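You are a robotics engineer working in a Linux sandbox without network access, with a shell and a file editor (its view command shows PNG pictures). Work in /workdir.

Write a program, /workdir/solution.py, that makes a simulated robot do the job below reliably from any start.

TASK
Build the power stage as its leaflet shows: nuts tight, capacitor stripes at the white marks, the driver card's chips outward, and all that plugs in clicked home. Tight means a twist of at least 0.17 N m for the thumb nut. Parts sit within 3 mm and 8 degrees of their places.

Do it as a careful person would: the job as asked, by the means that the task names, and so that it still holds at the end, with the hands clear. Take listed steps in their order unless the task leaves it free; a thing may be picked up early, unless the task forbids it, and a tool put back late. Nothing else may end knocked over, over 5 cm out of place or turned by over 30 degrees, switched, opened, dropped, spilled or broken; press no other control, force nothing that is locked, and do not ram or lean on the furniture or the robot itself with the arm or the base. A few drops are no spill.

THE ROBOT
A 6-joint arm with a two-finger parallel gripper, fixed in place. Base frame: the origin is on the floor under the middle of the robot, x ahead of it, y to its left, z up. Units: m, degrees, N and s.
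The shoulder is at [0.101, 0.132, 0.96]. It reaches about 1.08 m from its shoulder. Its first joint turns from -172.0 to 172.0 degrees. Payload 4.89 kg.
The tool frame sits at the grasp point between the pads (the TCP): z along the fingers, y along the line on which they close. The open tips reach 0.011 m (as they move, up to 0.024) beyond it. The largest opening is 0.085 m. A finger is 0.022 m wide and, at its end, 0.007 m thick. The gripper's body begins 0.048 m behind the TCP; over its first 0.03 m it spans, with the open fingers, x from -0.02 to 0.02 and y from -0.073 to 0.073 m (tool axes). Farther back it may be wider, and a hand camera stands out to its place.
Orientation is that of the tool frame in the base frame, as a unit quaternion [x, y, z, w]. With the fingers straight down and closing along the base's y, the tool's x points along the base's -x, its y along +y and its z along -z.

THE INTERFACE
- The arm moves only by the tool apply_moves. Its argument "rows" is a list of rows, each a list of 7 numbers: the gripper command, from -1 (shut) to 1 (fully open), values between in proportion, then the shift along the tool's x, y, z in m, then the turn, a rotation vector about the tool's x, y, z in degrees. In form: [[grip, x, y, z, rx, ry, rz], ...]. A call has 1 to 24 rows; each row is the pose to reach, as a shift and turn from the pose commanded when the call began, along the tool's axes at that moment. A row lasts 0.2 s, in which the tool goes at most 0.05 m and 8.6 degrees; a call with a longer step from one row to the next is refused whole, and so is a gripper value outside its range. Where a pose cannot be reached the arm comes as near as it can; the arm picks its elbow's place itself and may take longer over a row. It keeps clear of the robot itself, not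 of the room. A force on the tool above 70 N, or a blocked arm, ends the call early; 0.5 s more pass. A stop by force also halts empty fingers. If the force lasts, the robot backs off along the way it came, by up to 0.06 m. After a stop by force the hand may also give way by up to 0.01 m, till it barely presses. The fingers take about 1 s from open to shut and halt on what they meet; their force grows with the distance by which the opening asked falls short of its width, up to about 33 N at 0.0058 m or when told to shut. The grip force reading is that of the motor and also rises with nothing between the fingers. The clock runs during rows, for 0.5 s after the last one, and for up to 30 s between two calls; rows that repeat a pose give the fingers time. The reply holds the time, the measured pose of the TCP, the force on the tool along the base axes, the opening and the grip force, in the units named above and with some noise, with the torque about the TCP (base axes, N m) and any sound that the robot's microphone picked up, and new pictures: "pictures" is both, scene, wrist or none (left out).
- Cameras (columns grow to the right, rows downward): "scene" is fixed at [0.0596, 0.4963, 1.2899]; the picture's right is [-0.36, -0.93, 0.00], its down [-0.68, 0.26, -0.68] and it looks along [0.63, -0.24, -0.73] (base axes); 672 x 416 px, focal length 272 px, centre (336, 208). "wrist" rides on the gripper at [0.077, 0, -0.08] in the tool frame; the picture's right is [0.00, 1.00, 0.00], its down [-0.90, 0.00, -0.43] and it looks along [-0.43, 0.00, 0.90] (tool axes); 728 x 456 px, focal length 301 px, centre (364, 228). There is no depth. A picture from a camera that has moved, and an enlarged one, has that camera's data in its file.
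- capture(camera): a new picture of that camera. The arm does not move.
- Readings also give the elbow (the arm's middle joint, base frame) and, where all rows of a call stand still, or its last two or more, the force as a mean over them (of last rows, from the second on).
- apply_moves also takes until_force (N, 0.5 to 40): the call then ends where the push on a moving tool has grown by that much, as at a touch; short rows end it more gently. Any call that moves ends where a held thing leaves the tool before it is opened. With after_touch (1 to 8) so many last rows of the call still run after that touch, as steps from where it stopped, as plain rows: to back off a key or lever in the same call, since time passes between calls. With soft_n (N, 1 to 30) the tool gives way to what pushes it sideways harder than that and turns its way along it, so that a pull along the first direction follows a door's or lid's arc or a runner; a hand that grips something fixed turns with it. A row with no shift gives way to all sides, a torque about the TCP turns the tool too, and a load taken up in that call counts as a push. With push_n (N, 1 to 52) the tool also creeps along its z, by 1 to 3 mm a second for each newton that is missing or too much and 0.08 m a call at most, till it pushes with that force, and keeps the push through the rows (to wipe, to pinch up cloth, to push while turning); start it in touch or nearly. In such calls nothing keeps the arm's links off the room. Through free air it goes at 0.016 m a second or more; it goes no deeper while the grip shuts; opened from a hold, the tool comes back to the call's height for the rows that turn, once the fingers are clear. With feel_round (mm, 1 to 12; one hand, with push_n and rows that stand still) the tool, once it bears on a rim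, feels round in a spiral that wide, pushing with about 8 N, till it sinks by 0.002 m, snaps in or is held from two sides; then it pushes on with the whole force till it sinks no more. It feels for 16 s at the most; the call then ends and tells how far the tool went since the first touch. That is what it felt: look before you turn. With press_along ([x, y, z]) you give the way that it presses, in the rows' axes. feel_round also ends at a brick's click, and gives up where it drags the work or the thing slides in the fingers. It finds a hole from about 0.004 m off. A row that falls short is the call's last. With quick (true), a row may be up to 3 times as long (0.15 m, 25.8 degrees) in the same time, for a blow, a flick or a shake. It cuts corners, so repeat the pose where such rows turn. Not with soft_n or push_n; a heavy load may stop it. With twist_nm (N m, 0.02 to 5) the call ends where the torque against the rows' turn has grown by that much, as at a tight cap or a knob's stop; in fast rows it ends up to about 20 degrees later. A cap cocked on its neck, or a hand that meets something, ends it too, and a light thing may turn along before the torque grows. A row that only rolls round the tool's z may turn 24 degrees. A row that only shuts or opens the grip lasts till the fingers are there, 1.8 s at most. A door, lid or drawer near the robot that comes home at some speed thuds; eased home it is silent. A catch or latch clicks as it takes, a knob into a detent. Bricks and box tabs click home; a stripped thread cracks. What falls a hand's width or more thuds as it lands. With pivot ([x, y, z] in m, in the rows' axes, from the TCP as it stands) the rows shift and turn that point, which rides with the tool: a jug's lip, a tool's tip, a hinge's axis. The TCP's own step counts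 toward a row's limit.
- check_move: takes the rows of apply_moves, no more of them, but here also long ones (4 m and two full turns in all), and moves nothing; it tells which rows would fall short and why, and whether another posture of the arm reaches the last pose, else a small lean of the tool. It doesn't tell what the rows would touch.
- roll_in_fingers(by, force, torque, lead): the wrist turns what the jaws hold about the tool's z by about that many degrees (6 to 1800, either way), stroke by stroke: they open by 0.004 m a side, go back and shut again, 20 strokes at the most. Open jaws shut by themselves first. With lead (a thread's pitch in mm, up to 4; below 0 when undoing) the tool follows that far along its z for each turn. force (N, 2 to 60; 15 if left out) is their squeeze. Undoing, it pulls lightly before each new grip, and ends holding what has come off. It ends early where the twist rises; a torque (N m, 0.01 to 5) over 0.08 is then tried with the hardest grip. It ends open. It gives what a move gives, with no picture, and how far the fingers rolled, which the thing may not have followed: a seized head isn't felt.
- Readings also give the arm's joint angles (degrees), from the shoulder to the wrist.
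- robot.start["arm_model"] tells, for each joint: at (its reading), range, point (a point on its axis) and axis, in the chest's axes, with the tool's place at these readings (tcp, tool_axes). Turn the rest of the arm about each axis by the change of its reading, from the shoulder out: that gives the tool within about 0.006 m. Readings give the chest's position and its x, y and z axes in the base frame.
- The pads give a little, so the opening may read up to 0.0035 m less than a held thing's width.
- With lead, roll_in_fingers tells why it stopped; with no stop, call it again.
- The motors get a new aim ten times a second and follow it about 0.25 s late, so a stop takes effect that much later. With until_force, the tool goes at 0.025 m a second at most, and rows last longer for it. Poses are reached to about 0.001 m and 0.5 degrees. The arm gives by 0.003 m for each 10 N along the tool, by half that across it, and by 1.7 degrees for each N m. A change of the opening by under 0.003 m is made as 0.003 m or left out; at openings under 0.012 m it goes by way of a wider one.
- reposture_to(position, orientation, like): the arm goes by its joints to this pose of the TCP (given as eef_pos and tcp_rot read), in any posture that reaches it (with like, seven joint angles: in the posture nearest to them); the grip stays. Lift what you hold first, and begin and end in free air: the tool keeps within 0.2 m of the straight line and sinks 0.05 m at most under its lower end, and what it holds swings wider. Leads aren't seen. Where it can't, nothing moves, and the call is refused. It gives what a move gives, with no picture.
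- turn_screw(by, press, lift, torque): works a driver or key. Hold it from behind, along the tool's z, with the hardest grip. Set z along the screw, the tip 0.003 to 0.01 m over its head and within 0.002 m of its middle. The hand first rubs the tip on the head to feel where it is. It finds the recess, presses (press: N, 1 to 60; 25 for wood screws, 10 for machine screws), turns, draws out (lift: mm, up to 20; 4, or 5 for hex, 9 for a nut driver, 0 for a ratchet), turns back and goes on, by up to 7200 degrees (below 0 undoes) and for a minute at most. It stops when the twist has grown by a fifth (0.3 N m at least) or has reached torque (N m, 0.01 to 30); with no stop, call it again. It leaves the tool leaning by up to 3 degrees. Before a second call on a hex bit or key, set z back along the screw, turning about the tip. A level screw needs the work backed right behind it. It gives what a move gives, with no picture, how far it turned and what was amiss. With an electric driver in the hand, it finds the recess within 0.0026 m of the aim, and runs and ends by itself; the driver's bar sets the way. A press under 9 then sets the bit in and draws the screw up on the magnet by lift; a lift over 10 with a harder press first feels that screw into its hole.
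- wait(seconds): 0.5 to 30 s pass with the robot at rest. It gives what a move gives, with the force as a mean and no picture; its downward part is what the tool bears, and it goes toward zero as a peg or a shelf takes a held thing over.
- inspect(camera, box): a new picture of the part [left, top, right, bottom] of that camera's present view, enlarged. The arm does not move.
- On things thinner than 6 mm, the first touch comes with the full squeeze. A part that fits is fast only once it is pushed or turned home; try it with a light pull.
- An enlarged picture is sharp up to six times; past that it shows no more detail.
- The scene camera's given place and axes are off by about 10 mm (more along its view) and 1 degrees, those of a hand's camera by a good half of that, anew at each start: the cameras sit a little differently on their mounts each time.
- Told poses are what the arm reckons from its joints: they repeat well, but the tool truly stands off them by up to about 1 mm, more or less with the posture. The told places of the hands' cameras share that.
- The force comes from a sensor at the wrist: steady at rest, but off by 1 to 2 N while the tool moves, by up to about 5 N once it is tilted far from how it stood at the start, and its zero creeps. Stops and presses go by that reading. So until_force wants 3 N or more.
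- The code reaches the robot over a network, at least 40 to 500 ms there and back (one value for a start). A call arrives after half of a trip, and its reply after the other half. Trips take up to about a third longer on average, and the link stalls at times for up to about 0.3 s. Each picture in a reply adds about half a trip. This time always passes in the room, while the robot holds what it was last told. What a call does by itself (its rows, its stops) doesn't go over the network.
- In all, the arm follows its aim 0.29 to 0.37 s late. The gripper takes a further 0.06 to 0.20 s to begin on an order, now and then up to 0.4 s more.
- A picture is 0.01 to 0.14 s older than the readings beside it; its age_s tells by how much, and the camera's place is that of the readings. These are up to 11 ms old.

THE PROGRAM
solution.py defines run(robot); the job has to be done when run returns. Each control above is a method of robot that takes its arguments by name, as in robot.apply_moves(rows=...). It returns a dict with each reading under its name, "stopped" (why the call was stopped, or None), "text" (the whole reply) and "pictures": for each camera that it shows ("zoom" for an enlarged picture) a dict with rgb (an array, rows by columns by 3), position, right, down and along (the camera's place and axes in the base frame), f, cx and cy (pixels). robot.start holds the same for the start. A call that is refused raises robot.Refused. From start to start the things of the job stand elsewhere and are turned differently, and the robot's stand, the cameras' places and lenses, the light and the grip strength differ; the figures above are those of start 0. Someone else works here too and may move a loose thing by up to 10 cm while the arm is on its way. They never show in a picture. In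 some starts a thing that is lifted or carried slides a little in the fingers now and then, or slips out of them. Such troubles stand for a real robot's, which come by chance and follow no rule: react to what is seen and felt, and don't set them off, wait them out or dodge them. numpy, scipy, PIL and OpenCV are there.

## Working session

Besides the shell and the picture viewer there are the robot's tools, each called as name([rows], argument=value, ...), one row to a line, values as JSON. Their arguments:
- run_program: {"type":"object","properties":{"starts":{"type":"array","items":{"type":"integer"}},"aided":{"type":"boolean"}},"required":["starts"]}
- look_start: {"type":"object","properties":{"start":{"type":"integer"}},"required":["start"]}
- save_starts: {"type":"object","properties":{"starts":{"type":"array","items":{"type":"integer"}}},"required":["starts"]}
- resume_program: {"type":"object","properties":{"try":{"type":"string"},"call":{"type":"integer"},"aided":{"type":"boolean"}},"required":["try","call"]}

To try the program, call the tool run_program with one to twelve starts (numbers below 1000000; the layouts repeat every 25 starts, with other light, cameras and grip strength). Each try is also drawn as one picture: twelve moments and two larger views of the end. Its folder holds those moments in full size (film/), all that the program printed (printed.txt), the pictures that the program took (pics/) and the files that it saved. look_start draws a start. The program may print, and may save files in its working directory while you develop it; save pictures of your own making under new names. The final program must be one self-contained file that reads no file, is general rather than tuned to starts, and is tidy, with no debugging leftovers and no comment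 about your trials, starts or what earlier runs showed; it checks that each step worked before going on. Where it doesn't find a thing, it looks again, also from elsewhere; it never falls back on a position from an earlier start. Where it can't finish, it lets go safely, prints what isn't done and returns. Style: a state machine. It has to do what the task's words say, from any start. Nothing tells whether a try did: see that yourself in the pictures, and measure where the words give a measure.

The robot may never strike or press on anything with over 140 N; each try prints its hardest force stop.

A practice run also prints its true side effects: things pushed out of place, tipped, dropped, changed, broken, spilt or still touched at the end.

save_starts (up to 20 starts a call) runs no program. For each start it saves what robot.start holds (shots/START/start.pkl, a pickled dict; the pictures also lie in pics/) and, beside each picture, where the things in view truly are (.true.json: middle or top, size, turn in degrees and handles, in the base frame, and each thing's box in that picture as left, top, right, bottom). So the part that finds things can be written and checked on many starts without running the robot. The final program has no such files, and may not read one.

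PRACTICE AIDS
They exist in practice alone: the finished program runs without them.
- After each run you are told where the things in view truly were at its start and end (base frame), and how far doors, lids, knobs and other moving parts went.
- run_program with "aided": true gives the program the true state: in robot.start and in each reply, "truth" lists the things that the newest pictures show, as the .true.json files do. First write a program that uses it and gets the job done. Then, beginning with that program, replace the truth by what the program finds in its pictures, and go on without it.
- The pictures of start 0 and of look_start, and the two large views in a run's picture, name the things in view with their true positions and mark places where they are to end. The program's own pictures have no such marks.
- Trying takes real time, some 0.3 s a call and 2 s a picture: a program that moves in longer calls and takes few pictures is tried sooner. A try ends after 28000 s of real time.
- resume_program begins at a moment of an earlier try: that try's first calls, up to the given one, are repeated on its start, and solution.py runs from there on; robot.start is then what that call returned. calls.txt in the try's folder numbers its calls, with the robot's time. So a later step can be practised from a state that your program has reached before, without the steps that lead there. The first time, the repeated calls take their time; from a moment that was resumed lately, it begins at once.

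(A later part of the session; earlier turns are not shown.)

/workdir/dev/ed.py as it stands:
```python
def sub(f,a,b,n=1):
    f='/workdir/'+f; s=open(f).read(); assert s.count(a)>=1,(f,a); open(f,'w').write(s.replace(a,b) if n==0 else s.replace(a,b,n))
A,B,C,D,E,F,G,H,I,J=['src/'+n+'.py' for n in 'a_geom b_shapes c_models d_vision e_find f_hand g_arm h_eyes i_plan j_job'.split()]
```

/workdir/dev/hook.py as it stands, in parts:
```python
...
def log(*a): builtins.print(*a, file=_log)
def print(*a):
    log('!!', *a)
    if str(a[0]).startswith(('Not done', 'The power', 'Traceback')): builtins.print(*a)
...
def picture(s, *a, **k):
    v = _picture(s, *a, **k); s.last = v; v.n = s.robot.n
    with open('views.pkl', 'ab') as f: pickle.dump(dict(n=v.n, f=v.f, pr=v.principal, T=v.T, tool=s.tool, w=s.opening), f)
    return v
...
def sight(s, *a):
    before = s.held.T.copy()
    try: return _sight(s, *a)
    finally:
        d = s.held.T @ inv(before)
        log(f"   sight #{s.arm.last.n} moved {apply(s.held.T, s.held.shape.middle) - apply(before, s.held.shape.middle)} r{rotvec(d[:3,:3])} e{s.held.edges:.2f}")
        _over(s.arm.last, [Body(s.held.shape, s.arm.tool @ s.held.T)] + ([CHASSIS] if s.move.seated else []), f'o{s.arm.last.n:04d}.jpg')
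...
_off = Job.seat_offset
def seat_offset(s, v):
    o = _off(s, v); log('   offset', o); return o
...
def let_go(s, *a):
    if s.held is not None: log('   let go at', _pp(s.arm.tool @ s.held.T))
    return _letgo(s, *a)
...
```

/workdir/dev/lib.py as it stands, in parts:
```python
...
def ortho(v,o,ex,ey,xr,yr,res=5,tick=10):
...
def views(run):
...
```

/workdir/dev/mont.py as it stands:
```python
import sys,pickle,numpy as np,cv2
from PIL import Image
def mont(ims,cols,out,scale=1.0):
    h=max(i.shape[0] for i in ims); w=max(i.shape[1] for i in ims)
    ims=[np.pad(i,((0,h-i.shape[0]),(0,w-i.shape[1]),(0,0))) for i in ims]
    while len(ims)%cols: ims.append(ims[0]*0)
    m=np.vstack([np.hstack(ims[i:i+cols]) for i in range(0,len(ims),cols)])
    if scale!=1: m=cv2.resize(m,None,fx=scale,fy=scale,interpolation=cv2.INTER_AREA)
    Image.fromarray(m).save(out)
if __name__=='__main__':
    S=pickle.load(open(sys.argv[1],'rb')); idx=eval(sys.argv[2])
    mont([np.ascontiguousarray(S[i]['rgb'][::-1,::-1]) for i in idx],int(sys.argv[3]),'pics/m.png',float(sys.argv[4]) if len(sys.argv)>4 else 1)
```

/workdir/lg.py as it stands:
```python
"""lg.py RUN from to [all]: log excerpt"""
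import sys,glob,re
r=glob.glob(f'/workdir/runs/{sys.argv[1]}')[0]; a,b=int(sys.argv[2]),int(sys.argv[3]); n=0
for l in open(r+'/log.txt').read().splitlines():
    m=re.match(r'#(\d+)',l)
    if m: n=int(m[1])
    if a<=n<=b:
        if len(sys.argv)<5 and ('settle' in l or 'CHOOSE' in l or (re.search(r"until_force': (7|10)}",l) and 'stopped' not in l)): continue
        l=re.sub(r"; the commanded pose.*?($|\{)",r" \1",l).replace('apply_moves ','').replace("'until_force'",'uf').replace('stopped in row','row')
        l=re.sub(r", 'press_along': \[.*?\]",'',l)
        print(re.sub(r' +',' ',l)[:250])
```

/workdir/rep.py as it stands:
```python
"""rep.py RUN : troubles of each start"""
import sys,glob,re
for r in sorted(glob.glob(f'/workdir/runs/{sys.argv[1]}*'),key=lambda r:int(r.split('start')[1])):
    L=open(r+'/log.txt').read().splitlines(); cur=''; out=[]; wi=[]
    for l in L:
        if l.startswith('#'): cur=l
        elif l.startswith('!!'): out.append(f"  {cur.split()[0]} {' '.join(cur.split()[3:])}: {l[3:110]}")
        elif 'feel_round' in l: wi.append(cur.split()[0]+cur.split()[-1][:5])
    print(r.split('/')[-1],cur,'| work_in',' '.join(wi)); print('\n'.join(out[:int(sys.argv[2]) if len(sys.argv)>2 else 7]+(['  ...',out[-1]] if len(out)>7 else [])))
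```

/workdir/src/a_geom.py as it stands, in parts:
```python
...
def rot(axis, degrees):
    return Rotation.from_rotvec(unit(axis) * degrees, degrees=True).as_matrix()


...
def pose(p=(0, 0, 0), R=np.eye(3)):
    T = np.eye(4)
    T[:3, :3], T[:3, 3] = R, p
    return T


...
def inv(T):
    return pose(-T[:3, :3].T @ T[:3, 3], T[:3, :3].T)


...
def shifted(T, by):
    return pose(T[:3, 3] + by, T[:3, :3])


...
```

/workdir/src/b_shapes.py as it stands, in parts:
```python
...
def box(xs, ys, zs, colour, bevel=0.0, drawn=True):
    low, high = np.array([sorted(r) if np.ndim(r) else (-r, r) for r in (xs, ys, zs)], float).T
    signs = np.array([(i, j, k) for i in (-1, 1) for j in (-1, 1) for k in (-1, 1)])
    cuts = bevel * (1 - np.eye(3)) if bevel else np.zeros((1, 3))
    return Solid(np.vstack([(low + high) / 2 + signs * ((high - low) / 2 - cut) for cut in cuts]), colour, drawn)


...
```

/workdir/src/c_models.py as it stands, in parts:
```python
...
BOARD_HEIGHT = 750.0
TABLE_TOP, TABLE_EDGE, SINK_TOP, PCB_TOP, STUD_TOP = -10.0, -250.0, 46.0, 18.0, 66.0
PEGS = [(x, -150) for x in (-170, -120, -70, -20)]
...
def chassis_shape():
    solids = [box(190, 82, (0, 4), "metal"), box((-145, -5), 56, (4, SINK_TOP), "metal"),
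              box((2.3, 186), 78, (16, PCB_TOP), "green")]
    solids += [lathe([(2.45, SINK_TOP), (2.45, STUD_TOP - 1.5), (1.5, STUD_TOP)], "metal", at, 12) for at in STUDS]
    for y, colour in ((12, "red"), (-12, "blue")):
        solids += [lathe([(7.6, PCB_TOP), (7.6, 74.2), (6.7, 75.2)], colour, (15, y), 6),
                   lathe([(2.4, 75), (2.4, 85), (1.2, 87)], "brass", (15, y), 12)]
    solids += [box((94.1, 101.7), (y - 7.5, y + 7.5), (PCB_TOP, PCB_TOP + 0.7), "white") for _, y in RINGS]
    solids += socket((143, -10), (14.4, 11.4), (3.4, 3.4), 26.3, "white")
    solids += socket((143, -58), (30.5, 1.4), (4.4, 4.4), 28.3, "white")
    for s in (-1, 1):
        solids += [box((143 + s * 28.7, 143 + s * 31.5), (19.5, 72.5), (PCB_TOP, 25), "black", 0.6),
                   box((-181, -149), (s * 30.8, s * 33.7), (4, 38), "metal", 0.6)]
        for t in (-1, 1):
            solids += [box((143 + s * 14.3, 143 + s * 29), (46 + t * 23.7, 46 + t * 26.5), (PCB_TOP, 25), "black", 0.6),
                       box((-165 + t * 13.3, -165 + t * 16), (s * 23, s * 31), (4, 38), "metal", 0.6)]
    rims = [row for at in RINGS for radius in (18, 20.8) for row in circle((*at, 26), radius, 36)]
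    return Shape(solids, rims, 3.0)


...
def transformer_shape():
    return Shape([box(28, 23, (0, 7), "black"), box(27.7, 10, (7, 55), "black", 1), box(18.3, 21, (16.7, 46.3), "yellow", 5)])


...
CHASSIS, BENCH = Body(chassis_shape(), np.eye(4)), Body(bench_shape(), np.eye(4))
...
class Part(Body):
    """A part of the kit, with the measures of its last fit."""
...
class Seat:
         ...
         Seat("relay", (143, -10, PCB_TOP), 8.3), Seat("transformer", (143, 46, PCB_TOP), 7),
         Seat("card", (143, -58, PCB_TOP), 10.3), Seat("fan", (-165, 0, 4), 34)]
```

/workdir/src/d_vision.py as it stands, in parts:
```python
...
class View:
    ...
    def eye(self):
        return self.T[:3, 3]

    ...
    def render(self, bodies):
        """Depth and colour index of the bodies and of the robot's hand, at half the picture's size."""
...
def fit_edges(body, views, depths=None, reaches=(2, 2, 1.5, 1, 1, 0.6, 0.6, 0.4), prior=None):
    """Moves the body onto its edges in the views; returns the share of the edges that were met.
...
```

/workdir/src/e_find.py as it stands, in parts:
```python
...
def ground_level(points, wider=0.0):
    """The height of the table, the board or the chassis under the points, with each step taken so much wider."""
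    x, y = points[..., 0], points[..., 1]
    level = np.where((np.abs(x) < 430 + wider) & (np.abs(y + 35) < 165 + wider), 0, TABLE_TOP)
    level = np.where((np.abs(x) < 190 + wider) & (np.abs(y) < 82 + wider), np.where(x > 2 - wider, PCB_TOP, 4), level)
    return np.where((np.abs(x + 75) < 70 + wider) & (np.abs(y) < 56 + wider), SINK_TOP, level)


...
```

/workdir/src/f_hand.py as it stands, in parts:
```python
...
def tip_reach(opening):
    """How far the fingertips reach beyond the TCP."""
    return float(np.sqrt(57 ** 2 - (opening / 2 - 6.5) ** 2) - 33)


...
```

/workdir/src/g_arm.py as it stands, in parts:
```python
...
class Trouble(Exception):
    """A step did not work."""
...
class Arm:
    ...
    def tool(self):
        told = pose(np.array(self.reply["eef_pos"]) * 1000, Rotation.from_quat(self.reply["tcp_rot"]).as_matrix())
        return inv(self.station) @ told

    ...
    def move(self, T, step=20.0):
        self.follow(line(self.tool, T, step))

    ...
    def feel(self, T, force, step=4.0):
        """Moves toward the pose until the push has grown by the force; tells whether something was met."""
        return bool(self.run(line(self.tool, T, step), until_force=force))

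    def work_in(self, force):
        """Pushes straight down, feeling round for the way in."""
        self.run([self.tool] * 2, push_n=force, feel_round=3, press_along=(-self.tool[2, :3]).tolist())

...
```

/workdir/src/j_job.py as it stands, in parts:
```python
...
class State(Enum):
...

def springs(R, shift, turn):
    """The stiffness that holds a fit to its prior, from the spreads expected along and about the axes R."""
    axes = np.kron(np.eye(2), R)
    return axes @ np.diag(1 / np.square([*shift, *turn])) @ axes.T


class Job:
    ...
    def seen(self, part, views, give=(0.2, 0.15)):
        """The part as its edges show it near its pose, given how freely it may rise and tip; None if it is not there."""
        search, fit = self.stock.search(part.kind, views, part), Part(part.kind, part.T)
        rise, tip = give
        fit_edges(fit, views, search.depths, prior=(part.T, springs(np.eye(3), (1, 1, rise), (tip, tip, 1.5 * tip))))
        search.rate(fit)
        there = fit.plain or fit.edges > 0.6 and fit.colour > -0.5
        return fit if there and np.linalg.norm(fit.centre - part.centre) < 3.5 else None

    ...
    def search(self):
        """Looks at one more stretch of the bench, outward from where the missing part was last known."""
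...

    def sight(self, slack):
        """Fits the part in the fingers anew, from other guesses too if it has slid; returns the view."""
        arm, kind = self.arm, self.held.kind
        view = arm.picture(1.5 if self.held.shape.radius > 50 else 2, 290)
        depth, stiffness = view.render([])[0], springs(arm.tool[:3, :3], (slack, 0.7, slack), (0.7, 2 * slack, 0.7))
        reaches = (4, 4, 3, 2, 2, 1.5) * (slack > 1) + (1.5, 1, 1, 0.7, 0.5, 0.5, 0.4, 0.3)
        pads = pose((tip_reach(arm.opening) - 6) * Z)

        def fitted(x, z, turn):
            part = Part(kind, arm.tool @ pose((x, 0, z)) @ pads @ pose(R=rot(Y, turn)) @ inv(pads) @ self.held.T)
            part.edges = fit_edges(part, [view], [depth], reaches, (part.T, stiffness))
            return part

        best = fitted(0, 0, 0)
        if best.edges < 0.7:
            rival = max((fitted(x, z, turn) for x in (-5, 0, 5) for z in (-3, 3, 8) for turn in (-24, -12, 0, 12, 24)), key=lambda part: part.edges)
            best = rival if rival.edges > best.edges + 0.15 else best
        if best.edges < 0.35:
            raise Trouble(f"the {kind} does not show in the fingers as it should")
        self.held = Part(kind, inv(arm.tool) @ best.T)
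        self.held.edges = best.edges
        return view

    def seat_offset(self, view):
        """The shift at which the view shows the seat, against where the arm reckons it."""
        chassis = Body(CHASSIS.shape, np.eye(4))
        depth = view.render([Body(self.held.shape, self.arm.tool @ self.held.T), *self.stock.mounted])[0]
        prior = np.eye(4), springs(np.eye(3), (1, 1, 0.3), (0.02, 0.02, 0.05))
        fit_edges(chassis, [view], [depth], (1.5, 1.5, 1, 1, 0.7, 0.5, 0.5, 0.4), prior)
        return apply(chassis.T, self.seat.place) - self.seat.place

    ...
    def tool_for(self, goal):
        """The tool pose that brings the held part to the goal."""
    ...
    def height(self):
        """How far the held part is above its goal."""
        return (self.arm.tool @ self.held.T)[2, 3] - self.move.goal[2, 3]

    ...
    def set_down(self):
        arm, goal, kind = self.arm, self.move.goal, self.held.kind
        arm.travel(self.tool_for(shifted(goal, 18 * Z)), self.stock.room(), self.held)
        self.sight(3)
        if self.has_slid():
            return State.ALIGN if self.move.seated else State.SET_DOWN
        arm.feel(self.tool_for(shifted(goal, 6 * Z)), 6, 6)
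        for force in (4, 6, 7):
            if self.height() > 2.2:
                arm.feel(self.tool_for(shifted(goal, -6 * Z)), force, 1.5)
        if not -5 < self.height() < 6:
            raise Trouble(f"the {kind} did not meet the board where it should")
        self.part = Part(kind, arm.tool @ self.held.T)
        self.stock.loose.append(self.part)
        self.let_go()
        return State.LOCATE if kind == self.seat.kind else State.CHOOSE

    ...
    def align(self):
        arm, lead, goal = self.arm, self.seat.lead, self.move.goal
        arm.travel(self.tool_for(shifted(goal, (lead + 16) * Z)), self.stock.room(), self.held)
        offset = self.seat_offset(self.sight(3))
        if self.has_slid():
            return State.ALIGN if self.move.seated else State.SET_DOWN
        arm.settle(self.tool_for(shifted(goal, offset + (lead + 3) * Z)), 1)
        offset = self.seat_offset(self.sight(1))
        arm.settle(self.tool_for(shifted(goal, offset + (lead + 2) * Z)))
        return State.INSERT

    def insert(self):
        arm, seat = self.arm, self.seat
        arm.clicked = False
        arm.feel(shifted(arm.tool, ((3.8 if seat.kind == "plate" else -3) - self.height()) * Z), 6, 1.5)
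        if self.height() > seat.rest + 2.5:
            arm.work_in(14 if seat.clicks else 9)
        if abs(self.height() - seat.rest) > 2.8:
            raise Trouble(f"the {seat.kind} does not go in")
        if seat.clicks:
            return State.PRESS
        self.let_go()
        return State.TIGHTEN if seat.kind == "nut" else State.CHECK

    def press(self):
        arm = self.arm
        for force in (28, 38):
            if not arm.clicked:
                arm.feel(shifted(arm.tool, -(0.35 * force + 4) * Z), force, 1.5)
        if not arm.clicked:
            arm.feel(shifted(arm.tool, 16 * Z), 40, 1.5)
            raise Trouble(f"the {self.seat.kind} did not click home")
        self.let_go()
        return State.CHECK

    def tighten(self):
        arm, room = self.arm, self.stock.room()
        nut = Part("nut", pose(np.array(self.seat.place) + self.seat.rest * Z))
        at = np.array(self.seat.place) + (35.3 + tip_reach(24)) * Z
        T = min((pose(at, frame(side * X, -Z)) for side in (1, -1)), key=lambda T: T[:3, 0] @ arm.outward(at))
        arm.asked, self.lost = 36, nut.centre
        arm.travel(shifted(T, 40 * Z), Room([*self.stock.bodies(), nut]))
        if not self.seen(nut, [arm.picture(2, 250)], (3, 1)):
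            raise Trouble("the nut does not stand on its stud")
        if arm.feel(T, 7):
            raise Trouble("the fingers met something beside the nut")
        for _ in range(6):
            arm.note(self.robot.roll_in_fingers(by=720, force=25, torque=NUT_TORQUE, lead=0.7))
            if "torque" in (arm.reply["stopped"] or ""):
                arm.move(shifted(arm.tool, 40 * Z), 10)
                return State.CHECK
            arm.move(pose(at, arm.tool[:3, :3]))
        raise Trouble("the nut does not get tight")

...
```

run_program(starts=[0,2])

```text
start 0: the program ran to its end; ended at 154 s after 61 calls; force stops 0; side effects: none; picture: runs/021_start0/film.png
truly, at the start (base frame, m): pink insulator plate middle [0.507, 0.762, 0.759], turned -45.0 degrees; white switching module middle [0.404, 0.652, 0.769], turned -41.0 degrees; pink insulator plate middle [0.454, 0.815, 0.759], turned -45.0 degrees; white switching module middle [0.295, 0.697, 0.769], turned -146.0 degrees; small square fan middle [0.348, 0.786, 0.78], turned -37.0 degrees; thumb nut middle [0.411, 0.526, 0.76], turned -86.0 degrees; thumb nut middle [0.479, 0.521, 0.77], turned -45.0 degrees; thumb nut middle [0.514, 0.486, 0.77], turned -45.0 degrees; thumb nut middle [0.569, 0.464, 0.76], turned -121.0 degrees; red bus bar middle [0.663, 0.373, 0.766], turned -45.0 degrees; blue bus bar middle [0.631, 0.341, 0.766], turned -45.0 degrees; striped capacitor middle [0.769, 0.286, 0.768], turned -153.0 degrees; striped capacitor middle [0.765, 0.176, 0.767], turned -60.0 degrees; striped capacitor middle [0.933, 0.233, 0.768], turned 131.0 degrees; main transformer middle [0.909, 0.114, 0.762], turned -132.0 degrees; orange start relay middle [0.882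, 0.179, 0.761], turned 39.0 degrees
truly, at the end (base frame, m): pink insulator plate middle [0.507, 0.762, 0.759], turned -45.0 degrees; white switching module middle [0.404, 0.652, 0.769], turned -41.0 degrees; pink insulator plate middle [0.454, 0.815, 0.759], turned -45.0 degrees; white switching module middle [0.295, 0.697, 0.769], turned -147.0 degrees; small square fan middle [0.553, 0.659, 0.786], turned 135.0 degrees; thumb nut middle [0.411, 0.526, 0.76], turned -86.0 degrees; thumb nut middle [0.479, 0.521, 0.77], turned -45.0 degrees; thumb nut middle [0.514, 0.486, 0.77], turned -45.0 degrees; thumb nut middle [0.569, 0.464, 0.76], turned -121.0 degrees; red bus bar middle [0.663, 0.373, 0.766], turned -45.0 degrees; blue bus bar middle [0.631, 0.341, 0.766], turned -45.0 degrees; striped capacitor middle [0.769, 0.286, 0.768], turned -153.0 degrees; striped capacitor middle [0.765, 0.176, 0.767], turned -60.0 degrees; striped capacitor middle [0.933, 0.233, 0.768], turned 131.0 degrees; main transformer middle [0.909, 0.114, 0.762], turned -132.0 degrees; orange start relay middle [0.882, 0.179, 0.761], turned 39.0 degrees
Not done: plate, plate, module, module, nut, nut, nut, nut, red bar, blue bar, capacitor, capacitor, capacitor, relay, transformer, card.

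start 2: the program ran to its end; ended at 162 s after 60 calls; force stops 0; side effects: none; picture: runs/021_start2/film.png
truly, at the start (base frame, m): pink insulator plate middle [0.436, 0.691, 0.759], turned -45.0 degrees; white switching module middle [0.344, 0.557, 0.769], turned -58.0 degrees; pink insulator plate middle [0.383, 0.744, 0.759], turned -45.0 degrees; white switching module middle [0.246, 0.626, 0.769], turned 27.0 degrees; small square fan middle [0.253, 0.724, 0.78], turned 180.0 degrees; thumb nut middle [0.343, 0.435, 0.755], turned -110.0 degrees; thumb nut middle [0.408, 0.45, 0.77], turned -45.0 degrees; thumb nut middle [0.443, 0.415, 0.77], turned -45.0 degrees; thumb nut middle [0.557, 0.343, 0.762], turned -80.0 degrees; red bus bar middle [0.634, 0.25, 0.762], turned -48.0 degrees; blue bus bar middle [0.56, 0.27, 0.766], turned -45.0 degrees; striped capacitor middle [0.631, 0.175, 0.768], turned -159.0 degrees; striped capacitor middle [0.773, 0.134, 0.768], turned 123.0 degrees; striped capacitor middle [0.877, 0.079, 0.758], turned -51.0 degrees; main transformer middle [0.727, 0.24, 0.772], turned -50.0 degrees; orange start relay middle [0.73, 0.095, 0.761], turned -132.0 degrees
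truly, at the end (base frame, m): pink insulator plate middle [0.436, 0.691, 0.759], turned -45.0 degrees; white switching module middle [0.344, 0.557, 0.769], turned -58.0 degrees; pink insulator plate middle [0.383, 0.744, 0.759], turned -45.0 degrees; white switching module middle [0.246, 0.627, 0.769], turned 27.0 degrees; small square fan middle [0.483, 0.589, 0.786], turned 135.0 degrees; thumb nut middle [0.343, 0.435, 0.755], turned -112.0 degrees; thumb nut middle [0.408, 0.45, 0.77], turned -45.0 degrees; thumb nut middle [0.443, 0.415, 0.77], turned -45.0 degrees; thumb nut middle [0.56, 0.343, 0.762], turned 2.0 degrees; red bus bar middle [0.634, 0.25, 0.762], turned -48.0 degrees; blue bus bar middle [0.56, 0.27, 0.766], turned -45.0 degrees; striped capacitor middle [0.631, 0.175, 0.768], turned -159.0 degrees; striped capacitor middle [0.773, 0.134, 0.768], turned 123.0 degrees; striped capacitor middle [0.877, 0.079, 0.758], turned -51.0 degrees; main transformer middle [0.727, 0.24, 0.772], turned -50.0 degrees; orange start relay middle [0.73, 0.095, 0.761], turned -133.0 degrees
Not done: plate, plate, module, module, nut, nut, nut, nut, red bar, blue bar, capacitor, capacitor, capacitor, relay, transformer, card.
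```

```bash
cd /workdir && python3 lg.py 021_start0 20 100; python3 lg.py 021_start2 20 100
```

```text
#20 t35 LOCATE fan
 fan [-399.61 -55.79 30.3 ] tilt 0.1 e0.87 c2.44 -> w60 o74 0>0 cost 3 goal [-165. 0. 4.]
#24 t69 GRASP fan
 seen fan #26 ok d[-0.11 0.02 -0.04] r0.0 e0.89 c2.77 a1.42
 w60.0 held [-0.66 -0.07 0.08] r[-0.07 0.33 -0.29] at [-399.73 -55.77 30.26]
#31 t83 ALIGN fan
 sight #33 moved [-0.42 0.05 0.54] r[ 0.04 0.08 -0.07] e0.70
 offset [-0.17 -0.15 0.11]
 sight #35 moved [ 0.16 -0.07 -0.15] r[-0.01 0.02 -0. ] e0.70
 offset [-0.22 0.03 0.12]
#38 t98 INSERT fan
 #39 {uf: 6} p[-164.72 -0.03 61.57] F[ 0.14 -0.28 2.7 ] w60.1 
 #40 {uf: 6} p[-164.72 0.11 61.47] F[ 0.07 -0.49 7.9 ] w60.1 
 height 2.1
#40 t105 PRESS fan
 #41 {uf: 20} p[-164.72 0.25 61.37] F[ 0.43 -0.42 3.3 ] w60.1 row 9: F was asked 
 PRESS False 1.9649120403842062 [-165.49 0.55 5.96] r[ 0.31 0.37 -179.83]
 #42 {uf: 20} p[-164.51 0.18 61.37] F[ 0.14 -0.42 1.6 ] w60.1 row 10: F was asked 
 PRESS False 1.9649120403842062 [-165.28 0.48 5.96] r[ 0.31 0.37 -179.83]
 #43 {uf: 40} p[-164.37 -0.53 62.97] F[-0.28 -0.42 -0.6 ] w60.1 
 #44 {uf: 40} p[-164.79 -0.25 118.67] F[-0.14 -0.42 -0.4 ] w60.1 
#44 t115 ALIGN fan
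 sight #47 moved [-1.62 0.57 -0.78] r[-0.24 -0.18 0.14] e0.64
 offset [0.47 0.04 0.28]
 sight #49 moved [ 0.2 -0.14 0.13] r[-0.01 0.19 0.04] e0.65
 offset [0.91 0.06 0.24]
#52 t135 INSERT fan
 #53 {uf: 6} p[-166.91 0.46 61.07] F[ 0.14 -0.42 2.4 ] w60.1 
 #54 {uf: 6} p[-166.91 0.46 61.07] F[ 0.28 -0.42 0.6 ] w60.1 row 3: F was asked 
 height 2.3
#54 t142 PRESS fan
 #55 {uf: 20} p[-166.92 0.74 61.07] F[ 0.07 -0.07 0.4 ] w60.1 row 9: F was asked 
 PRESS False 2.321664345491932 [-164.65 0.8 6.32] r[-0.19 0.12 -0. ]
 #56 {uf: 20} p[-166.92 0.74 61.07] F[-0.07 -0.21 0.9 ] w60.1 row 9: F was asked 
 PRESS False 2.32165100054376 [-164.65 0.81 6.32] r[-0.19 0.12 0.1 ]
 #57 {uf: 40} p[-166.84 0.53 63.47] F[-0.57 0.28 -0.6 ] w60.1 
 let go at [-164.68 0.55 8.72] r[-0.23 0.22 -0. ]
#59 t152 CHECK fan
 seen fan #60 ok d[ 0.61 -0.15 1.37] r0.4 e0.77 c2.66 a1.55
#60 t152 FINISH fan
!! Not done: plate, plate, module, module, nut, nut, nut, nut, red bar, blue bar, capacitor, capacitor, capacitor, relay, transformer, card.
#20 t37 LOCATE fan
 fan [-422.75 -68.65 31.01] tilt 0.1 e0.74 c2.48 -> w60 o74 0>0 cost 3 goal [-165. 0. 4.]
#24 t75 GRASP fan
 seen fan #26 ok d[ 0.14 1.77 -0.05] r0.0 e0.75 c2.66 a1.44
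 w60.0 held [ 0.63 -0.42 -0.21] r[-0.44 -0.02 -0.01] at [-422.61 -66.89 30.96]
#31 t93 ALIGN fan
 sight #33 moved [0.32 1.75 0.76] r[ 0.31 0.1 -0.23] e0.78
 offset [ 0.03 -1.04 -0.02]
 sight #35 moved [0.07 0.08 0.15] r[ 0.08 -0.03 0.08] e0.77
 offset [ 0.36 -0.92 -0.03]
#38 t108 INSERT fan
 #39 {uf: 6} p[-165.55 0.08 61.88] F[-0.13 -1.41 0. ] w60.1 row 24: F was asked 
 height 2.3
#39 t114 PRESS fan
 #40 {uf: 20} p[-165.55 0.08 61.78] F[ 0.36 -1.48 1.1 ] w60.1 row 8: F was asked 
 PRESS False 2.15196934180328 [-164.66 -1.49 6.15] r[ 0.14 -0.01 179.92]
 #41 {uf: 20} p[-165.55 0.08 61.78] F[ 0.22 -1.34 0.7 ] w60.1 row 8: F was asked 
 PRESS False 2.1490583285729628 [-164.6 -1.34 6.15] r[ 0.04 -0.25 179.92]
 #42 {uf: 40} p[-165.48 0.29 62.48] F[ 0.44 -2.97 -1.5 ] w60.1 
 #43 {uf: 40} p[-165.55 0.36 119.58] F[ 0.14 0. -1.3 ] w60.1 
#43 t123 ALIGN fan
 sight #46 moved [-0.55 0.38 -0.01] r[0.17 0.19 0.07] e0.71
 offset [0.53 0.9 0.1 ]
 sight #48 moved [-0.47 -0.09 -0.12] r[0.04 0.1 0.09] e0.64
 offset [0.3 0.97 0.04]
#51 t141 INSERT fan
 #52 {uf: 6} p[-164.27 -1.04 61.88] F[ 2.55 -1.26 4.4 ] w60.1 
 #53 {uf: 6} p[-164.27 -1.04 62.08] F[ 0.28 -0.14 1.2 ] w60.1 row 2: F was asked 
 height 2.6
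#53 t149 PRESS fan
 #54 {uf: 20} p[-164.28 -0.62 61.68] F[0.14 0.57 1.4 ] w60.1 row 9: F was asked 
 PRESS False 2.178516456563102 [-164.07 1.12 6.18] r[-0.23 -0.05 0. ]
 #55 {uf: 20} p[-164.28 -0.34 61.68] F[0.49 0.64 1.2 ] w60.1 row 8: F was asked 
 PRESS False 2.178516456563102 [-164.07 1.4 6.18] r[-0.23 -0.05 0. ]
 #56 {uf: 40} p[-164.28 -0.19 62.98] F[ 3.18 -0.48 -1.2 ] w60.1 
 let go at [-163.87 1.63 7.48] r[-0.14 -0.26 0.11]
#58 t159 CHECK fan
 seen fan #59 ok d[1.53 1.35 1.41] r0.5 e0.72 c2.73 a1.40
#59 t159 FINISH fan
!! Not done: plate, plate, module, module, nut, nut, nut, nut, red bar, blue bar, capacitor, capacitor, capacitor, relay, transformer, card.
```

View /workdir/runs/021_start0/film.png

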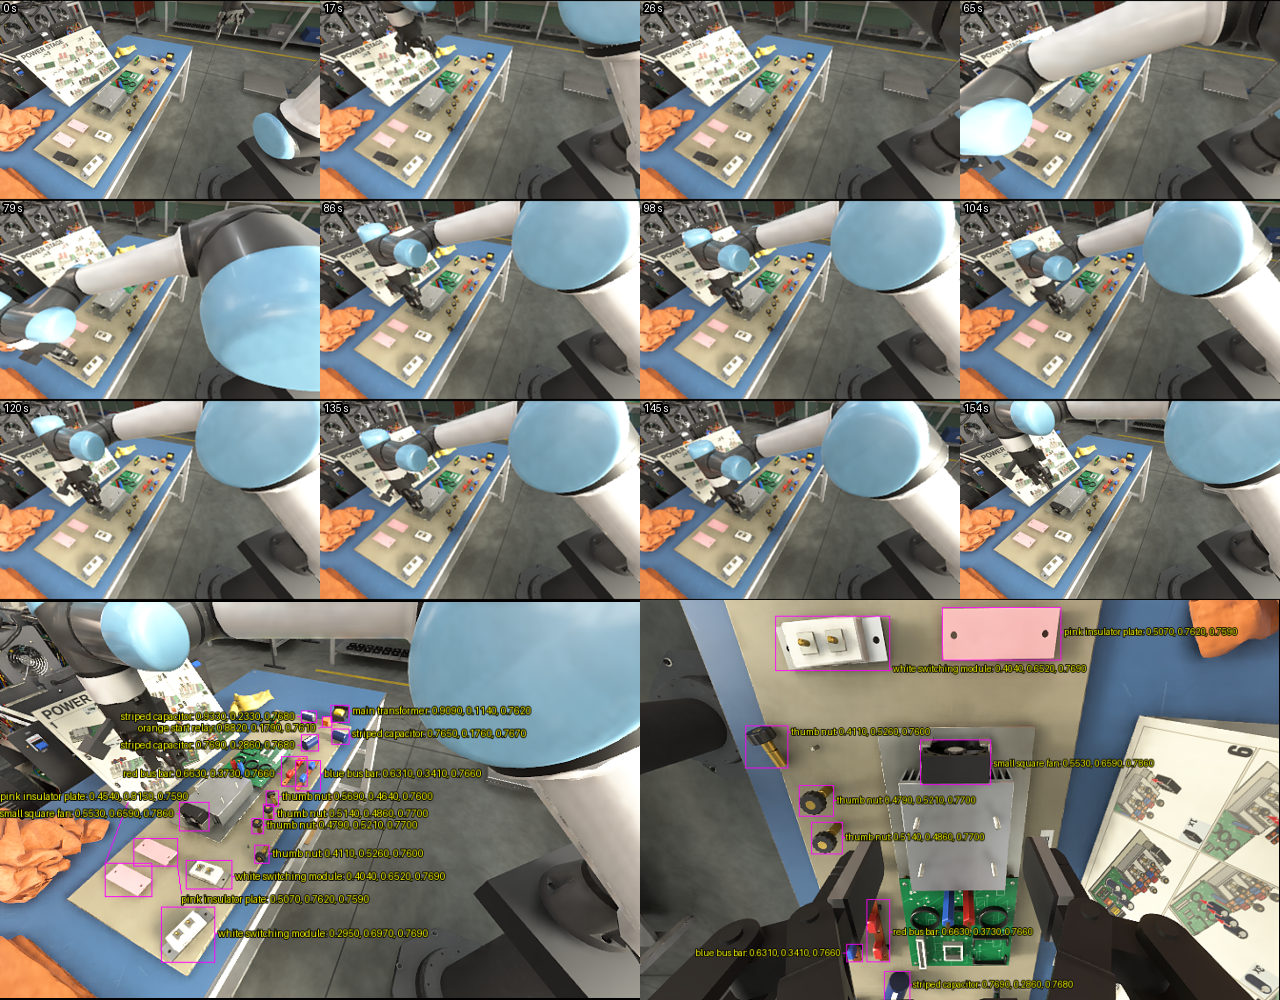

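```bash
cd /workdir && cat > /tmp/t1.py <<'E'
exec(open('/workdir/dev/lib.py').read())
V=views('021_start0'); print(list(V.keys()))
ims=[]
for n in (33,35,47,49,60):
    v=V[n]
    # vertical face at y=-82 and x=-190
    ims.append(ortho(v,(-190,0,0),Y,Z,(-90,-40),(-8,14),res=10,tick=2))
    ims.append(ortho(v,(0,-82,0),X,Z,(-195,-145),(-8,14),res=10,tick=2))
    print(n,v.eye)
Image.fromarray(np.vstack([np.hstack(ims[i:i+2]) for i in range(0,10,2)])).save('/workdir/pics/m.png')
E
python3 /tmp/t1.py
```

```text
[2, 4, 6, 8, 10, 12, 14, 16, 18, 20, 22, 24, 26, 33, 35, 47, 49, 60]
33 [-88.59   -2.701 191.937]
35 [-87.313  -3.547 178.338]
47 [-240.854    3.614  190.055]
49 [-242.856    4.632  178.113]
60 [-242.642    4.562  189.912]
```

View /workdir/pics/m.png

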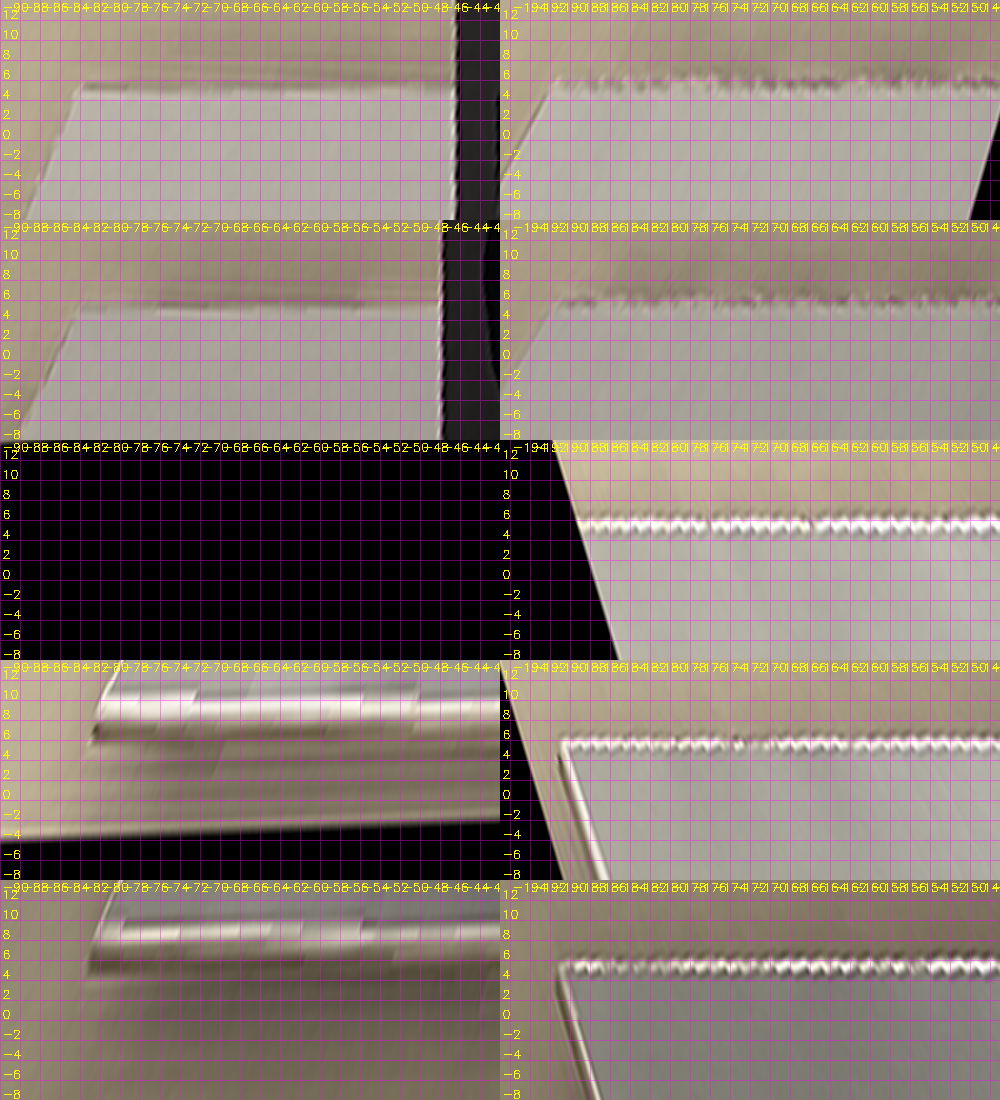

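```bash
cd /workdir && python3 - <<'E'
import re,glob
for r in sorted(glob.glob('runs/019_*')):
    print(r); cur=''; out={}
    L=open(r+'/log.txt').read().splitlines()
    for i,l in enumerate(L):
        if l.startswith('#'): cur=l.split(); k=0
        elif 'sight' in l and 'fan' not in cur:
            m=re.search(r'#(\d+) moved \[(.*?)\] r\[(.*?)\] e(.*)',l)
            d=[float(x) for x in m[2].split()]; rr=[float(x) for x in m[3].split()]
            if k==0: out.setdefault(' '.join(cur[3:]),[]).append(f"{cur[2][0]}{m[1]}({d[0]:.1f},{d[1]:.1f},{d[2]:.1f},r{rr[1]:.0f},{m[4][1:]})")
            k+=1
    for k,v in out.items(): print('  ',k,' '.join(v))
E
python3 rep.py 019 30 | grep -v fan
```

```text
runs/019_start0
   plate A33(0.1,-0.4,-0.1,r0,.81) A55(0.3,-0.4,-0.1,r0,.80)
   module A77(0.3,-0.7,0.6,r0,.80) A99(0.4,-0.6,0.7,r0,.77)
   nut A122(-0.9,-0.8,0.4,r0,.68) A155(-0.7,-0.4,0.9,r1,.88) A189(-0.1,-0.5,-0.2,r0,.99) A222(-0.2,-0.4,1.1,r0,.90)
   red bar A258(0.3,-0.5,-0.2,r-3,.95)
   blue bar A282(-0.0,-0.7,0.4,r-3,.89)
   capacitor S303(-0.2,-0.4,0.6,r-0,.90) A321(-0.3,-0.5,-0.6,r-0,.93) S344(-0.2,0.7,-0.6,r-1,.89) A361(-0.0,-0.8,0.1,r0,.96) S383(-0.1,-0.9,0.8,r-0,.89) A401(-0.7,-0.8,-0.1,r-0,.95)
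   relay S424(-1.4,-0.0,1.3,r-1,.90) A441(-0.2,-0.1,-0.9,r0,.80)
   transformer S464(-0.1,0.3,-0.4,r-0,.78) A481(-1.0,-0.7,0.1,r0,.92)
   card A505(0.0,0.5,-0.7,r0,.84)
runs/019_start1
   plate A33(-0.1,0.8,-0.7,r0,.81) A55(-0.2,0.7,-0.4,r1,.81)
   module A77(-0.2,0.9,-0.8,r-0,.78) A117(-0.2,0.3,0.1,r0,.79)
   nut A141(-0.7,0.6,0.6,r-1,.00) A174(0.2,0.8,0.5,r1,.95) A207(-0.0,0.8,0.1,r-1,.99) A242(-0.1,0.8,0.4,r-1,.95)
   red bar A277(-0.6,0.3,-0.5,r-2,.87)
   blue bar A301(-0.0,0.4,0.7,r-3,.79)
   capacitor A324(0.8,0.6,-0.3,r0,.79) S346(0.8,0.4,-0.4,r-1,.92) A365(0.5,0.7,-0.5,r0,.85) S386(-0.2,0.6,-0.2,r-1,.89) A403(0.7,0.9,-0.6,r0,.84)
   relay S426(-0.2,0.2,0.2,r-1,.91) A443(1.2,0.3,-0.9,r1,.82) A454(0.3,-0.2,-0.0,r0,.86) A483(-0.6,0.7,-0.6,r0,.85) A494(0.5,0.1,-0.4,r-0,.85) A505(0.0,0.1,-0.1,r-0,.87) A536(-0.1,0.8,-0.9,r0,.84)
   transformer A561(-0.2,0.6,-0.7,r0,.86)
   card A585(0.3,0.8,-0.8,r1,.85)
runs/019_start4
   plate A33(0.3,0.9,-1.0,r0,.84) A55(-0.1,1.1,-0.6,r0,.81)
   module A77(0.2,0.8,-0.2,r-0,.76) A100(1.2,1.1,-0.5,r-0,.75)
   nut A122(-0.6,0.8,1.0,r1,.86) A154(-0.2,0.6,-0.4,r0,.96) A187(-0.6,0.3,-0.3,r-0,.90) A220(0.0,0.3,-0.2,r1,.93)
   red bar A254(-0.2,0.3,-0.1,r-1,.93)
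   blue bar A276(0.1,0.4,-0.9,r-1,.82)
   capacitor A299(0.7,0.7,-0.8,r-0,.90) S324(0.0,0.5,-0.9,r-0,.90) A341(0.2,0.7,-0.5,r-0,.87) S365(-0.0,1.4,0.0,r-1,.75) A383(1.2,0.5,-0.8,r-1,.88)
   relay S406(-0.7,0.4,0.5,r-1,.99) A423(0.1,0.4,-0.7,r0,.91)
   transformer S447(-0.3,0.4,0.7,r1,.94) S464(-0.1,0.1,-0.0,r-0,.79) A481(0.8,0.6,-0.4,r-0,.91)
   card A504(9.5,1.0,2.1,r26,.67) A506(-9.6,-0.2,-2.5,r-25,.85) A508(0.1,0.0,-0.6,r0,.85)
runs/019_start6
   plate A33(-0.2,0.4,0.0,r-0,.82) A55(-0.3,1.0,0.1,r-0,.83)
   module A75(0.3,0.8,-0.1,r0,.79) A116(1.6,0.8,0.1,r0,.80)
   nut A138(-0.0,0.2,0.8,r0,.84) A171(-0.5,0.6,0.3,r1,.94) A177(-0.1,-0.0,-0.3,r0,.97) A187(-4.1,0.5,3.0,r-1,.95) A220(-0.3,1.0,-0.4,r1,.97) A254(0.1,-0.1,0.2,r1,.88)
   red bar A289(1.6,0.3,-0.1,r-3,.90)
   blue bar A330(0.6,0.5,1.6,r-0,.82)
   capacitor A353(0.1,0.5,0.1,r0,.86) S378(-0.4,0.5,0.7,r-2,.83) A395(1.0,0.7,0.3,r-0,.83) S419(0.9,0.9,-1.7,r3,.40) S455(-0.1,1.0,0.4,r1,.93) S472(0.7,0.8,5.3,r6,.80) S474(-0.1,-0.2,0.4,r0,.83) A492(1.7,0.3,-0.3,r-0,.90)
   relay S515(-0.8,0.2,-0.1,r-0,.95) S550(-1.2,0.3,0.6,r-1,.96) A567(1.2,0.7,-0.2,r0,.90)
   transformer S608(0.3,1.6,0.3,r-0,.81) A626(0.7,0.3,-2.0,r1,.73)
   card A650(0.1,-0.0,-0.9,r0,.79)
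  ...
  #97 module: ALIGN: the part slipped in the fingers
  #448 relay: INSERT: the relay does not go in
  #458 relay: INSERT: the relay does not go in
  #462 relay: ALIGN: the part slipped in the fingers
  #488 relay: INSERT: the relay does not go in
  #499 relay: INSERT: the relay does not go in
  #510 relay: INSERT: the relay does not go in
  ...
  ...
  #95 module: ALIGN: the part slipped in the fingers
  #169 nut: ALIGN: the nut does not show in the fingers as it should
  #182 nut: INSERT: the nut does not go in
  #310 blue bar: SET_DOWN: the part slipped in the fingers
  #435 capacitor: SET_DOWN: the part slipped in the fingers
  #530 relay: ALIGN: the part slipped in the fingers
  #588 transformer: SET_DOWN: the part slipped in the fingers
  ...
```

```bash
cd /workdir && cat > /tmp/e1.py <<'E'
exec(open('/workdir/dev/ed.py').read())
# base thickness, fan, transformer
sub(C,'TABLE_TOP, TABLE_EDGE, SINK_TOP, PCB_TOP, STUD_TOP = -10.0, -250.0, 46.0, 18.0, 66.0','TABLE_TOP, TABLE_EDGE, BASE_TOP, SINK_TOP, PCB_TOP, STUD_TOP = -10.0, -250.0, 6.0, 46.0, 18.0, 66.0')
sub(C,'box(190, 82, (0, 4), "metal"), box((-145, -5), 56, (4, SINK_TOP), "metal")','box(190, 82, (0, BASE_TOP - 0.4), "metal"), box((-145, -5), 56, (5, SINK_TOP), "metal")')
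sub(C,'(4, 38), "metal", 0.6)','(5, 38), "metal", 0.6)',0)
sub(C,'Seat("fan", (-165, 0, 4), 34)','Seat("fan", (-165, 0, BASE_TOP), 32, 0, False)')
sub(C,'box(27.7, 10, (7, 55), "black", 1)','box(27.7, 10, (7, 55.8), "black", 1)')
sub(E,'PCB_TOP, 4), level)','PCB_TOP, BASE_TOP), level)')
# springs
sub(J,'''def springs(R, shift, turn):
    """The stiffness that holds a fit to its prior, from the spreads expected along and about the axes R."""
    axes = np.kron(np.eye(2), R)
    return axes @ np.diag(1 / np.square([*shift, *turn])) @ axes.T
''','''def springs(shift, turn, along=np.eye(3), about=np.eye(3), lever=np.zeros(3)):
    """The stiffness that holds a fit to its prior, from the spreads expected along and about axes at a lever from its middle."""
    M = np.block([[along.T, along.T @ np.radians(np.cross(np.eye(3), lever)).T], [np.zeros((3, 3)), about.T]])
    return M.T @ np.diag(1 / np.square([*shift, *turn])) @ M
''')
sub(J,'springs(np.eye(3), (1, 1, rise)','springs((1, 1, rise)')
sub(J,'springs(np.eye(3), (1, 1, 0.3)','springs((1, 1, 0.3)')
s=open('/workdir/'+J).read()
a=s.index('    def sight(self, slack):'); b=s.index('    def seat_offset')
s=s[:a]+'''    def sight(self):
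        """Fits the part in the fingers anew and returns the view. Unless it has slid, it keeps its height."""
        arm, kind, axes = self.arm, self.held.kind, self.arm.tool[:3, :3]
        view = arm.picture(1.5 if self.held.shape.radius > 50 else 2, 290)
        depth, pads = view.render([CHASSIS, *self.stock.mounted])[0], arm.tool @ pose((tip_reach(arm.opening) - 6) * Z)
        expected = Part(kind, arm.tool @ self.held.T)
        lever = pads[:3, 3] - expected.centre
        loose = springs((3, 0.7, 3), (0.7, 6, 0.7), axes, axes, lever)
        steady = springs((0.8, 0.8, 0.2), (0.5, 0.5 + 0.1 * np.linalg.norm(lever[:2]), 0.5), about=axes, lever=lever)

        def fitted(stiffness, reaches, x=0, z=0, turn=0):
            part = Part(kind, pads @ pose((x, 0, z), rot(Y, turn)) @ inv(pads) @ expected.T)
            part.edges = fit_edges(part, [view], [depth], (*reaches, 1.5, 1, 1, 0.7, 0.5, 0.5, 0.4, 0.3), (part.T, stiffness))
            return part

        best, wide = fitted(steady, (2, 1.5)), (4, 4, 3, 2, 2, 1.5)
        guesses = [(x, z, turn) for x in (-5, 0, 5) for z in (-3, 3, 8) for turn in (-24, -12, 0, 12, 24)] * (best.edges < 0.65)
        rival = max((fitted(loose, wide, *guess) for guess in [(0, 0, 0), *guesses]), key=lambda part: part.edges)
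        if rival.edges > best.edges + 0.12 or np.linalg.norm(best.centre - expected.centre) > 2.5:
            best = rival
        if best.edges < 0.35:
            raise Trouble(f"the {kind} does not show in the fingers as it should")
        self.held = Part(kind, inv(arm.tool) @ best.T)
        self.held.edges = best.edges
        return view

'''+s[b:]
s=s.replace('self.sight(3)','self.sight()').replace('self.sight(1)','self.sight()')
a=s.index('    def insert(self):'); b=s.index('    def tighten')
s=s[:a]+'''    def insert(self):
        arm, seat, goal = self.arm, self.seat, self.move.goal
        lower = lambda: arm.feel(shifted(arm.tool, ((3.8 if seat.kind == "plate" else -4) - self.height()) * Z), 6, 1.5)
        arm.clicked = False
        lower()
        if self.height() > seat.rest + 2.5:
            arm.work_in(9)
            arm.move(self.tool_for(pose((arm.tool @ self.held.T)[:3, 3], goal[:3, :3])))
            lower()
        if not seat.rest - 2.8 < self.height() < (seat.lead - 2.5 if seat.clicks else seat.rest + 2.8):
            raise Trouble(f"the {seat.kind} does not go in")
        if seat.clicks:
            return State.PRESS
        self.let_go()
        return State.TIGHTEN if seat.kind == "nut" else State.CHECK

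    def press(self):
        for force in (28, 38):
            if not self.arm.clicked:
                self.arm.push(force)
        if not self.arm.clicked:
            raise Trouble(f"the {self.seat.kind} did not click home")
        self.let_go()
        return State.CHECK

'''+s[b:]
open('/workdir/'+J,'w').write(s)
sub(G,'''    def work_in(self, force):''','''    def push(self, force):
        """Presses straight down with the force, and eases off again."""
        T = shifted(self.tool, -(0.55 * force + 6) * Z)
        if not self.feel(T, force, 1.5):
            self.move(shifted(self.tool, (self.tool[2, 3] - T[2, 3]) * Z))

    def work_in(self, force):''')
E
python3 /tmp/e1.py; python3 lg.py 019_start1 440 462 all; python3 lg.py 019_start0 438 452 all;  python3 lg.py 019_start0 478 492 all
```

```text
#441 t1490 ALIGN relay
 sight #443 moved [ 1.23 0.28 -0.91] r[ 0.14 0.59 -0.07] e0.82
 offset [-0.26 -0.42 0.17]
 settle x1 err [ 0.51 -0.13 0.83] 0.40
 sight #445 moved [-0.17 0.53 -0.05] r[ 0.2 -0.12 -0.08] e0.86
 offset [-0.38 -0.31 0.18]
 settle x3 err [ 0.31 -0.25 -0.72] 0.48
#448 t1501 INSERT relay
 #449 {uf: 6} p[143.36 -10.82 61.97] F[-0.21 -0.07 0.7 ] w27.9 row 3: F was asked 
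 #450 {'push_n': 14, 'feel_round': 3} p[143.29 -11.73 57.77] F[-0.14 0. 1.9 ] w27.9 row 2: it sank and bears again, or is held from two sides {'the tool went since the first touch': [-0.0011, -0.0008, -0.0037]}
!! INSERT: the relay does not go in
 height 4.6
#450 t1511 RECOVER relay
 #452 {uf: 25} p[143.29 -11.88 76.37] F[ 0.42 0.14 -0.1 ] w27.9 
#452 t1514 ALIGN relay
 sight #454 moved [ 0.31 -0.16 -0.01] r[ 0.08 0.04 -0.15] e0.86
 offset [-0.2 -0.41 0.14]
 settle x1 err [0.55 0.26 0.12] 0.26
 sight #456 moved [-0.28 -0.11 -0.08] r[ 0.05 -0.02 -0.13] e0.85
 offset [-0.21 -0.27 0.18]
 settle x2 err [ 0.09 0.11 -0.13] 0.25
#458 t1521 INSERT relay
 #459 {uf: 6} p[143.72 -10.18 62.37] F[0.92 0.49 0. ] w27.9 row 3: F was asked 
 #460 {'push_n': 14, 'feel_round': 3} p[143.57 -12.02 57.47] F[ 0.71 -0.28 1.3 ] w27.9 row 2: it sank and bears again, or is held from two sides {'the tool went since the first touch': [-0.0011, -0.0012, -0.0029]}
!! INSERT: the relay does not go in
 height 4.4
#460 t1531 RECOVER relay
 #462 {uf: 25} p[143.57 -12.16 76.17] F[ 0.5 0.49 -0.1 ] w27.9 
#462 t1534 ALIGN relay
 #463 {} p[143.58 -9.33 100.97] F[0.92 0.35 0.3 ] w0.0 row 4: the held thing left the tool 
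!! ALIGN: the part slipped in the fingers
#439 t1546 ALIGN relay
 sight #441 moved [-0.17 -0.1 -0.93] r[ 0.02 0.38 -0.01] e0.80
 offset [-0.31 0.35 0.16]
 settle x1 err [ 0.01 0.05 -0.21] 0.34
 sight #443 moved [-0.13 -0.04 -0.06] r[ 0.13 -0.03 -0.03] e0.78
 offset [-0.18 0.32 0.1 ]
 settle x3 err [0.3 0.06 0.01] 0.29
#446 t1558 INSERT relay
 #447 {uf: 6} p[142.43 -10.52 63.21] F[-1.48 -1.77 0.7 ] w28.0 row 4: F was asked 
 #448 {'push_n': 14, 'feel_round': 3} p[142.22 -12.14 56.21] F[-0.42 0.28 -3.4 ] w28.0 row 2: it sank and bears again, or is held from two sides {'the tool went since the first touch': [-0.0013, -0.0011, -0.0061], 'heard': 'snap'}
 height 2.0
#448 t1568 PRESS relay
 let go at [142.16 -10.21 19.96] r[ -0.28 3.81 -179.8 ]
#450 t1572 CHECK relay
 seen relay #451 ok d[-0.18 -0.37 0.04] r0.2 e0.94 c2.83 a1.04
#451 t1572 CHOOSE relay
#451 t1572 LOCATE transformer
 transformer [ 471.32 -132.87 12.21] tilt 93.1 e0.89 c2.74 -> w55.4 o69 33>60 cost 41 goal [ 390. -165. 0.]
#479 t1628 ALIGN transformer
 sight #481 moved [-1. -0.67 0.06] r[-0.13 0.5 0.01] e0.92
 offset [-0.11 0.3 0.07]
 settle x1 err [ 0.33 -0. 0.61] 0.18
 sight #483 moved [ 0.08 -0.02 0.22] r[ 0.07 -0.16 -0.06] e0.83
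 offset [-0.25 0.34 0.09]
 settle x3 err [ 0.54 0.46 -0.23] 0.23
#486 t1639 INSERT transformer
 #487 {uf: 6} p[142.77 45.49 74.21] F[-0.42 0.14 -2.6 ] w54.7 row 6: F was asked 
 #488 {'push_n': 14, 'feel_round': 3} p[142.7 44. 71.01] F[-0.92 1.2 -1.4 ] w54.7 row 2: it sank and bears again, or is held from two sides {'the tool went since the first touch': [-0.0008, -0.0014, 0.0005]}
 height 2.8
#488 t1649 PRESS transformer
 #489 {uf: 28} p[142.2 44.92 69.01] F[-2.75 -2.34 18.6 ] w54.7 {'heard': 'snap'}
 let go at [142.8 47.24 18.8 ] r[ 0.11 -2.05 179.95]
#491 t1656 CHECK transformer
 seen transformer #492 ok d[-0.32 0.52 0.92] r0.2 e0.96 c2.40 a1.26
#492 t1656 CHOOSE transformer
#492 t1656 LOCATE card
 card [309.58 60.69 25.62] tilt 5.1 e0.87 c1.74 -> w5 o19 12>10 cost 17 goal [143. -58. 18.]
```

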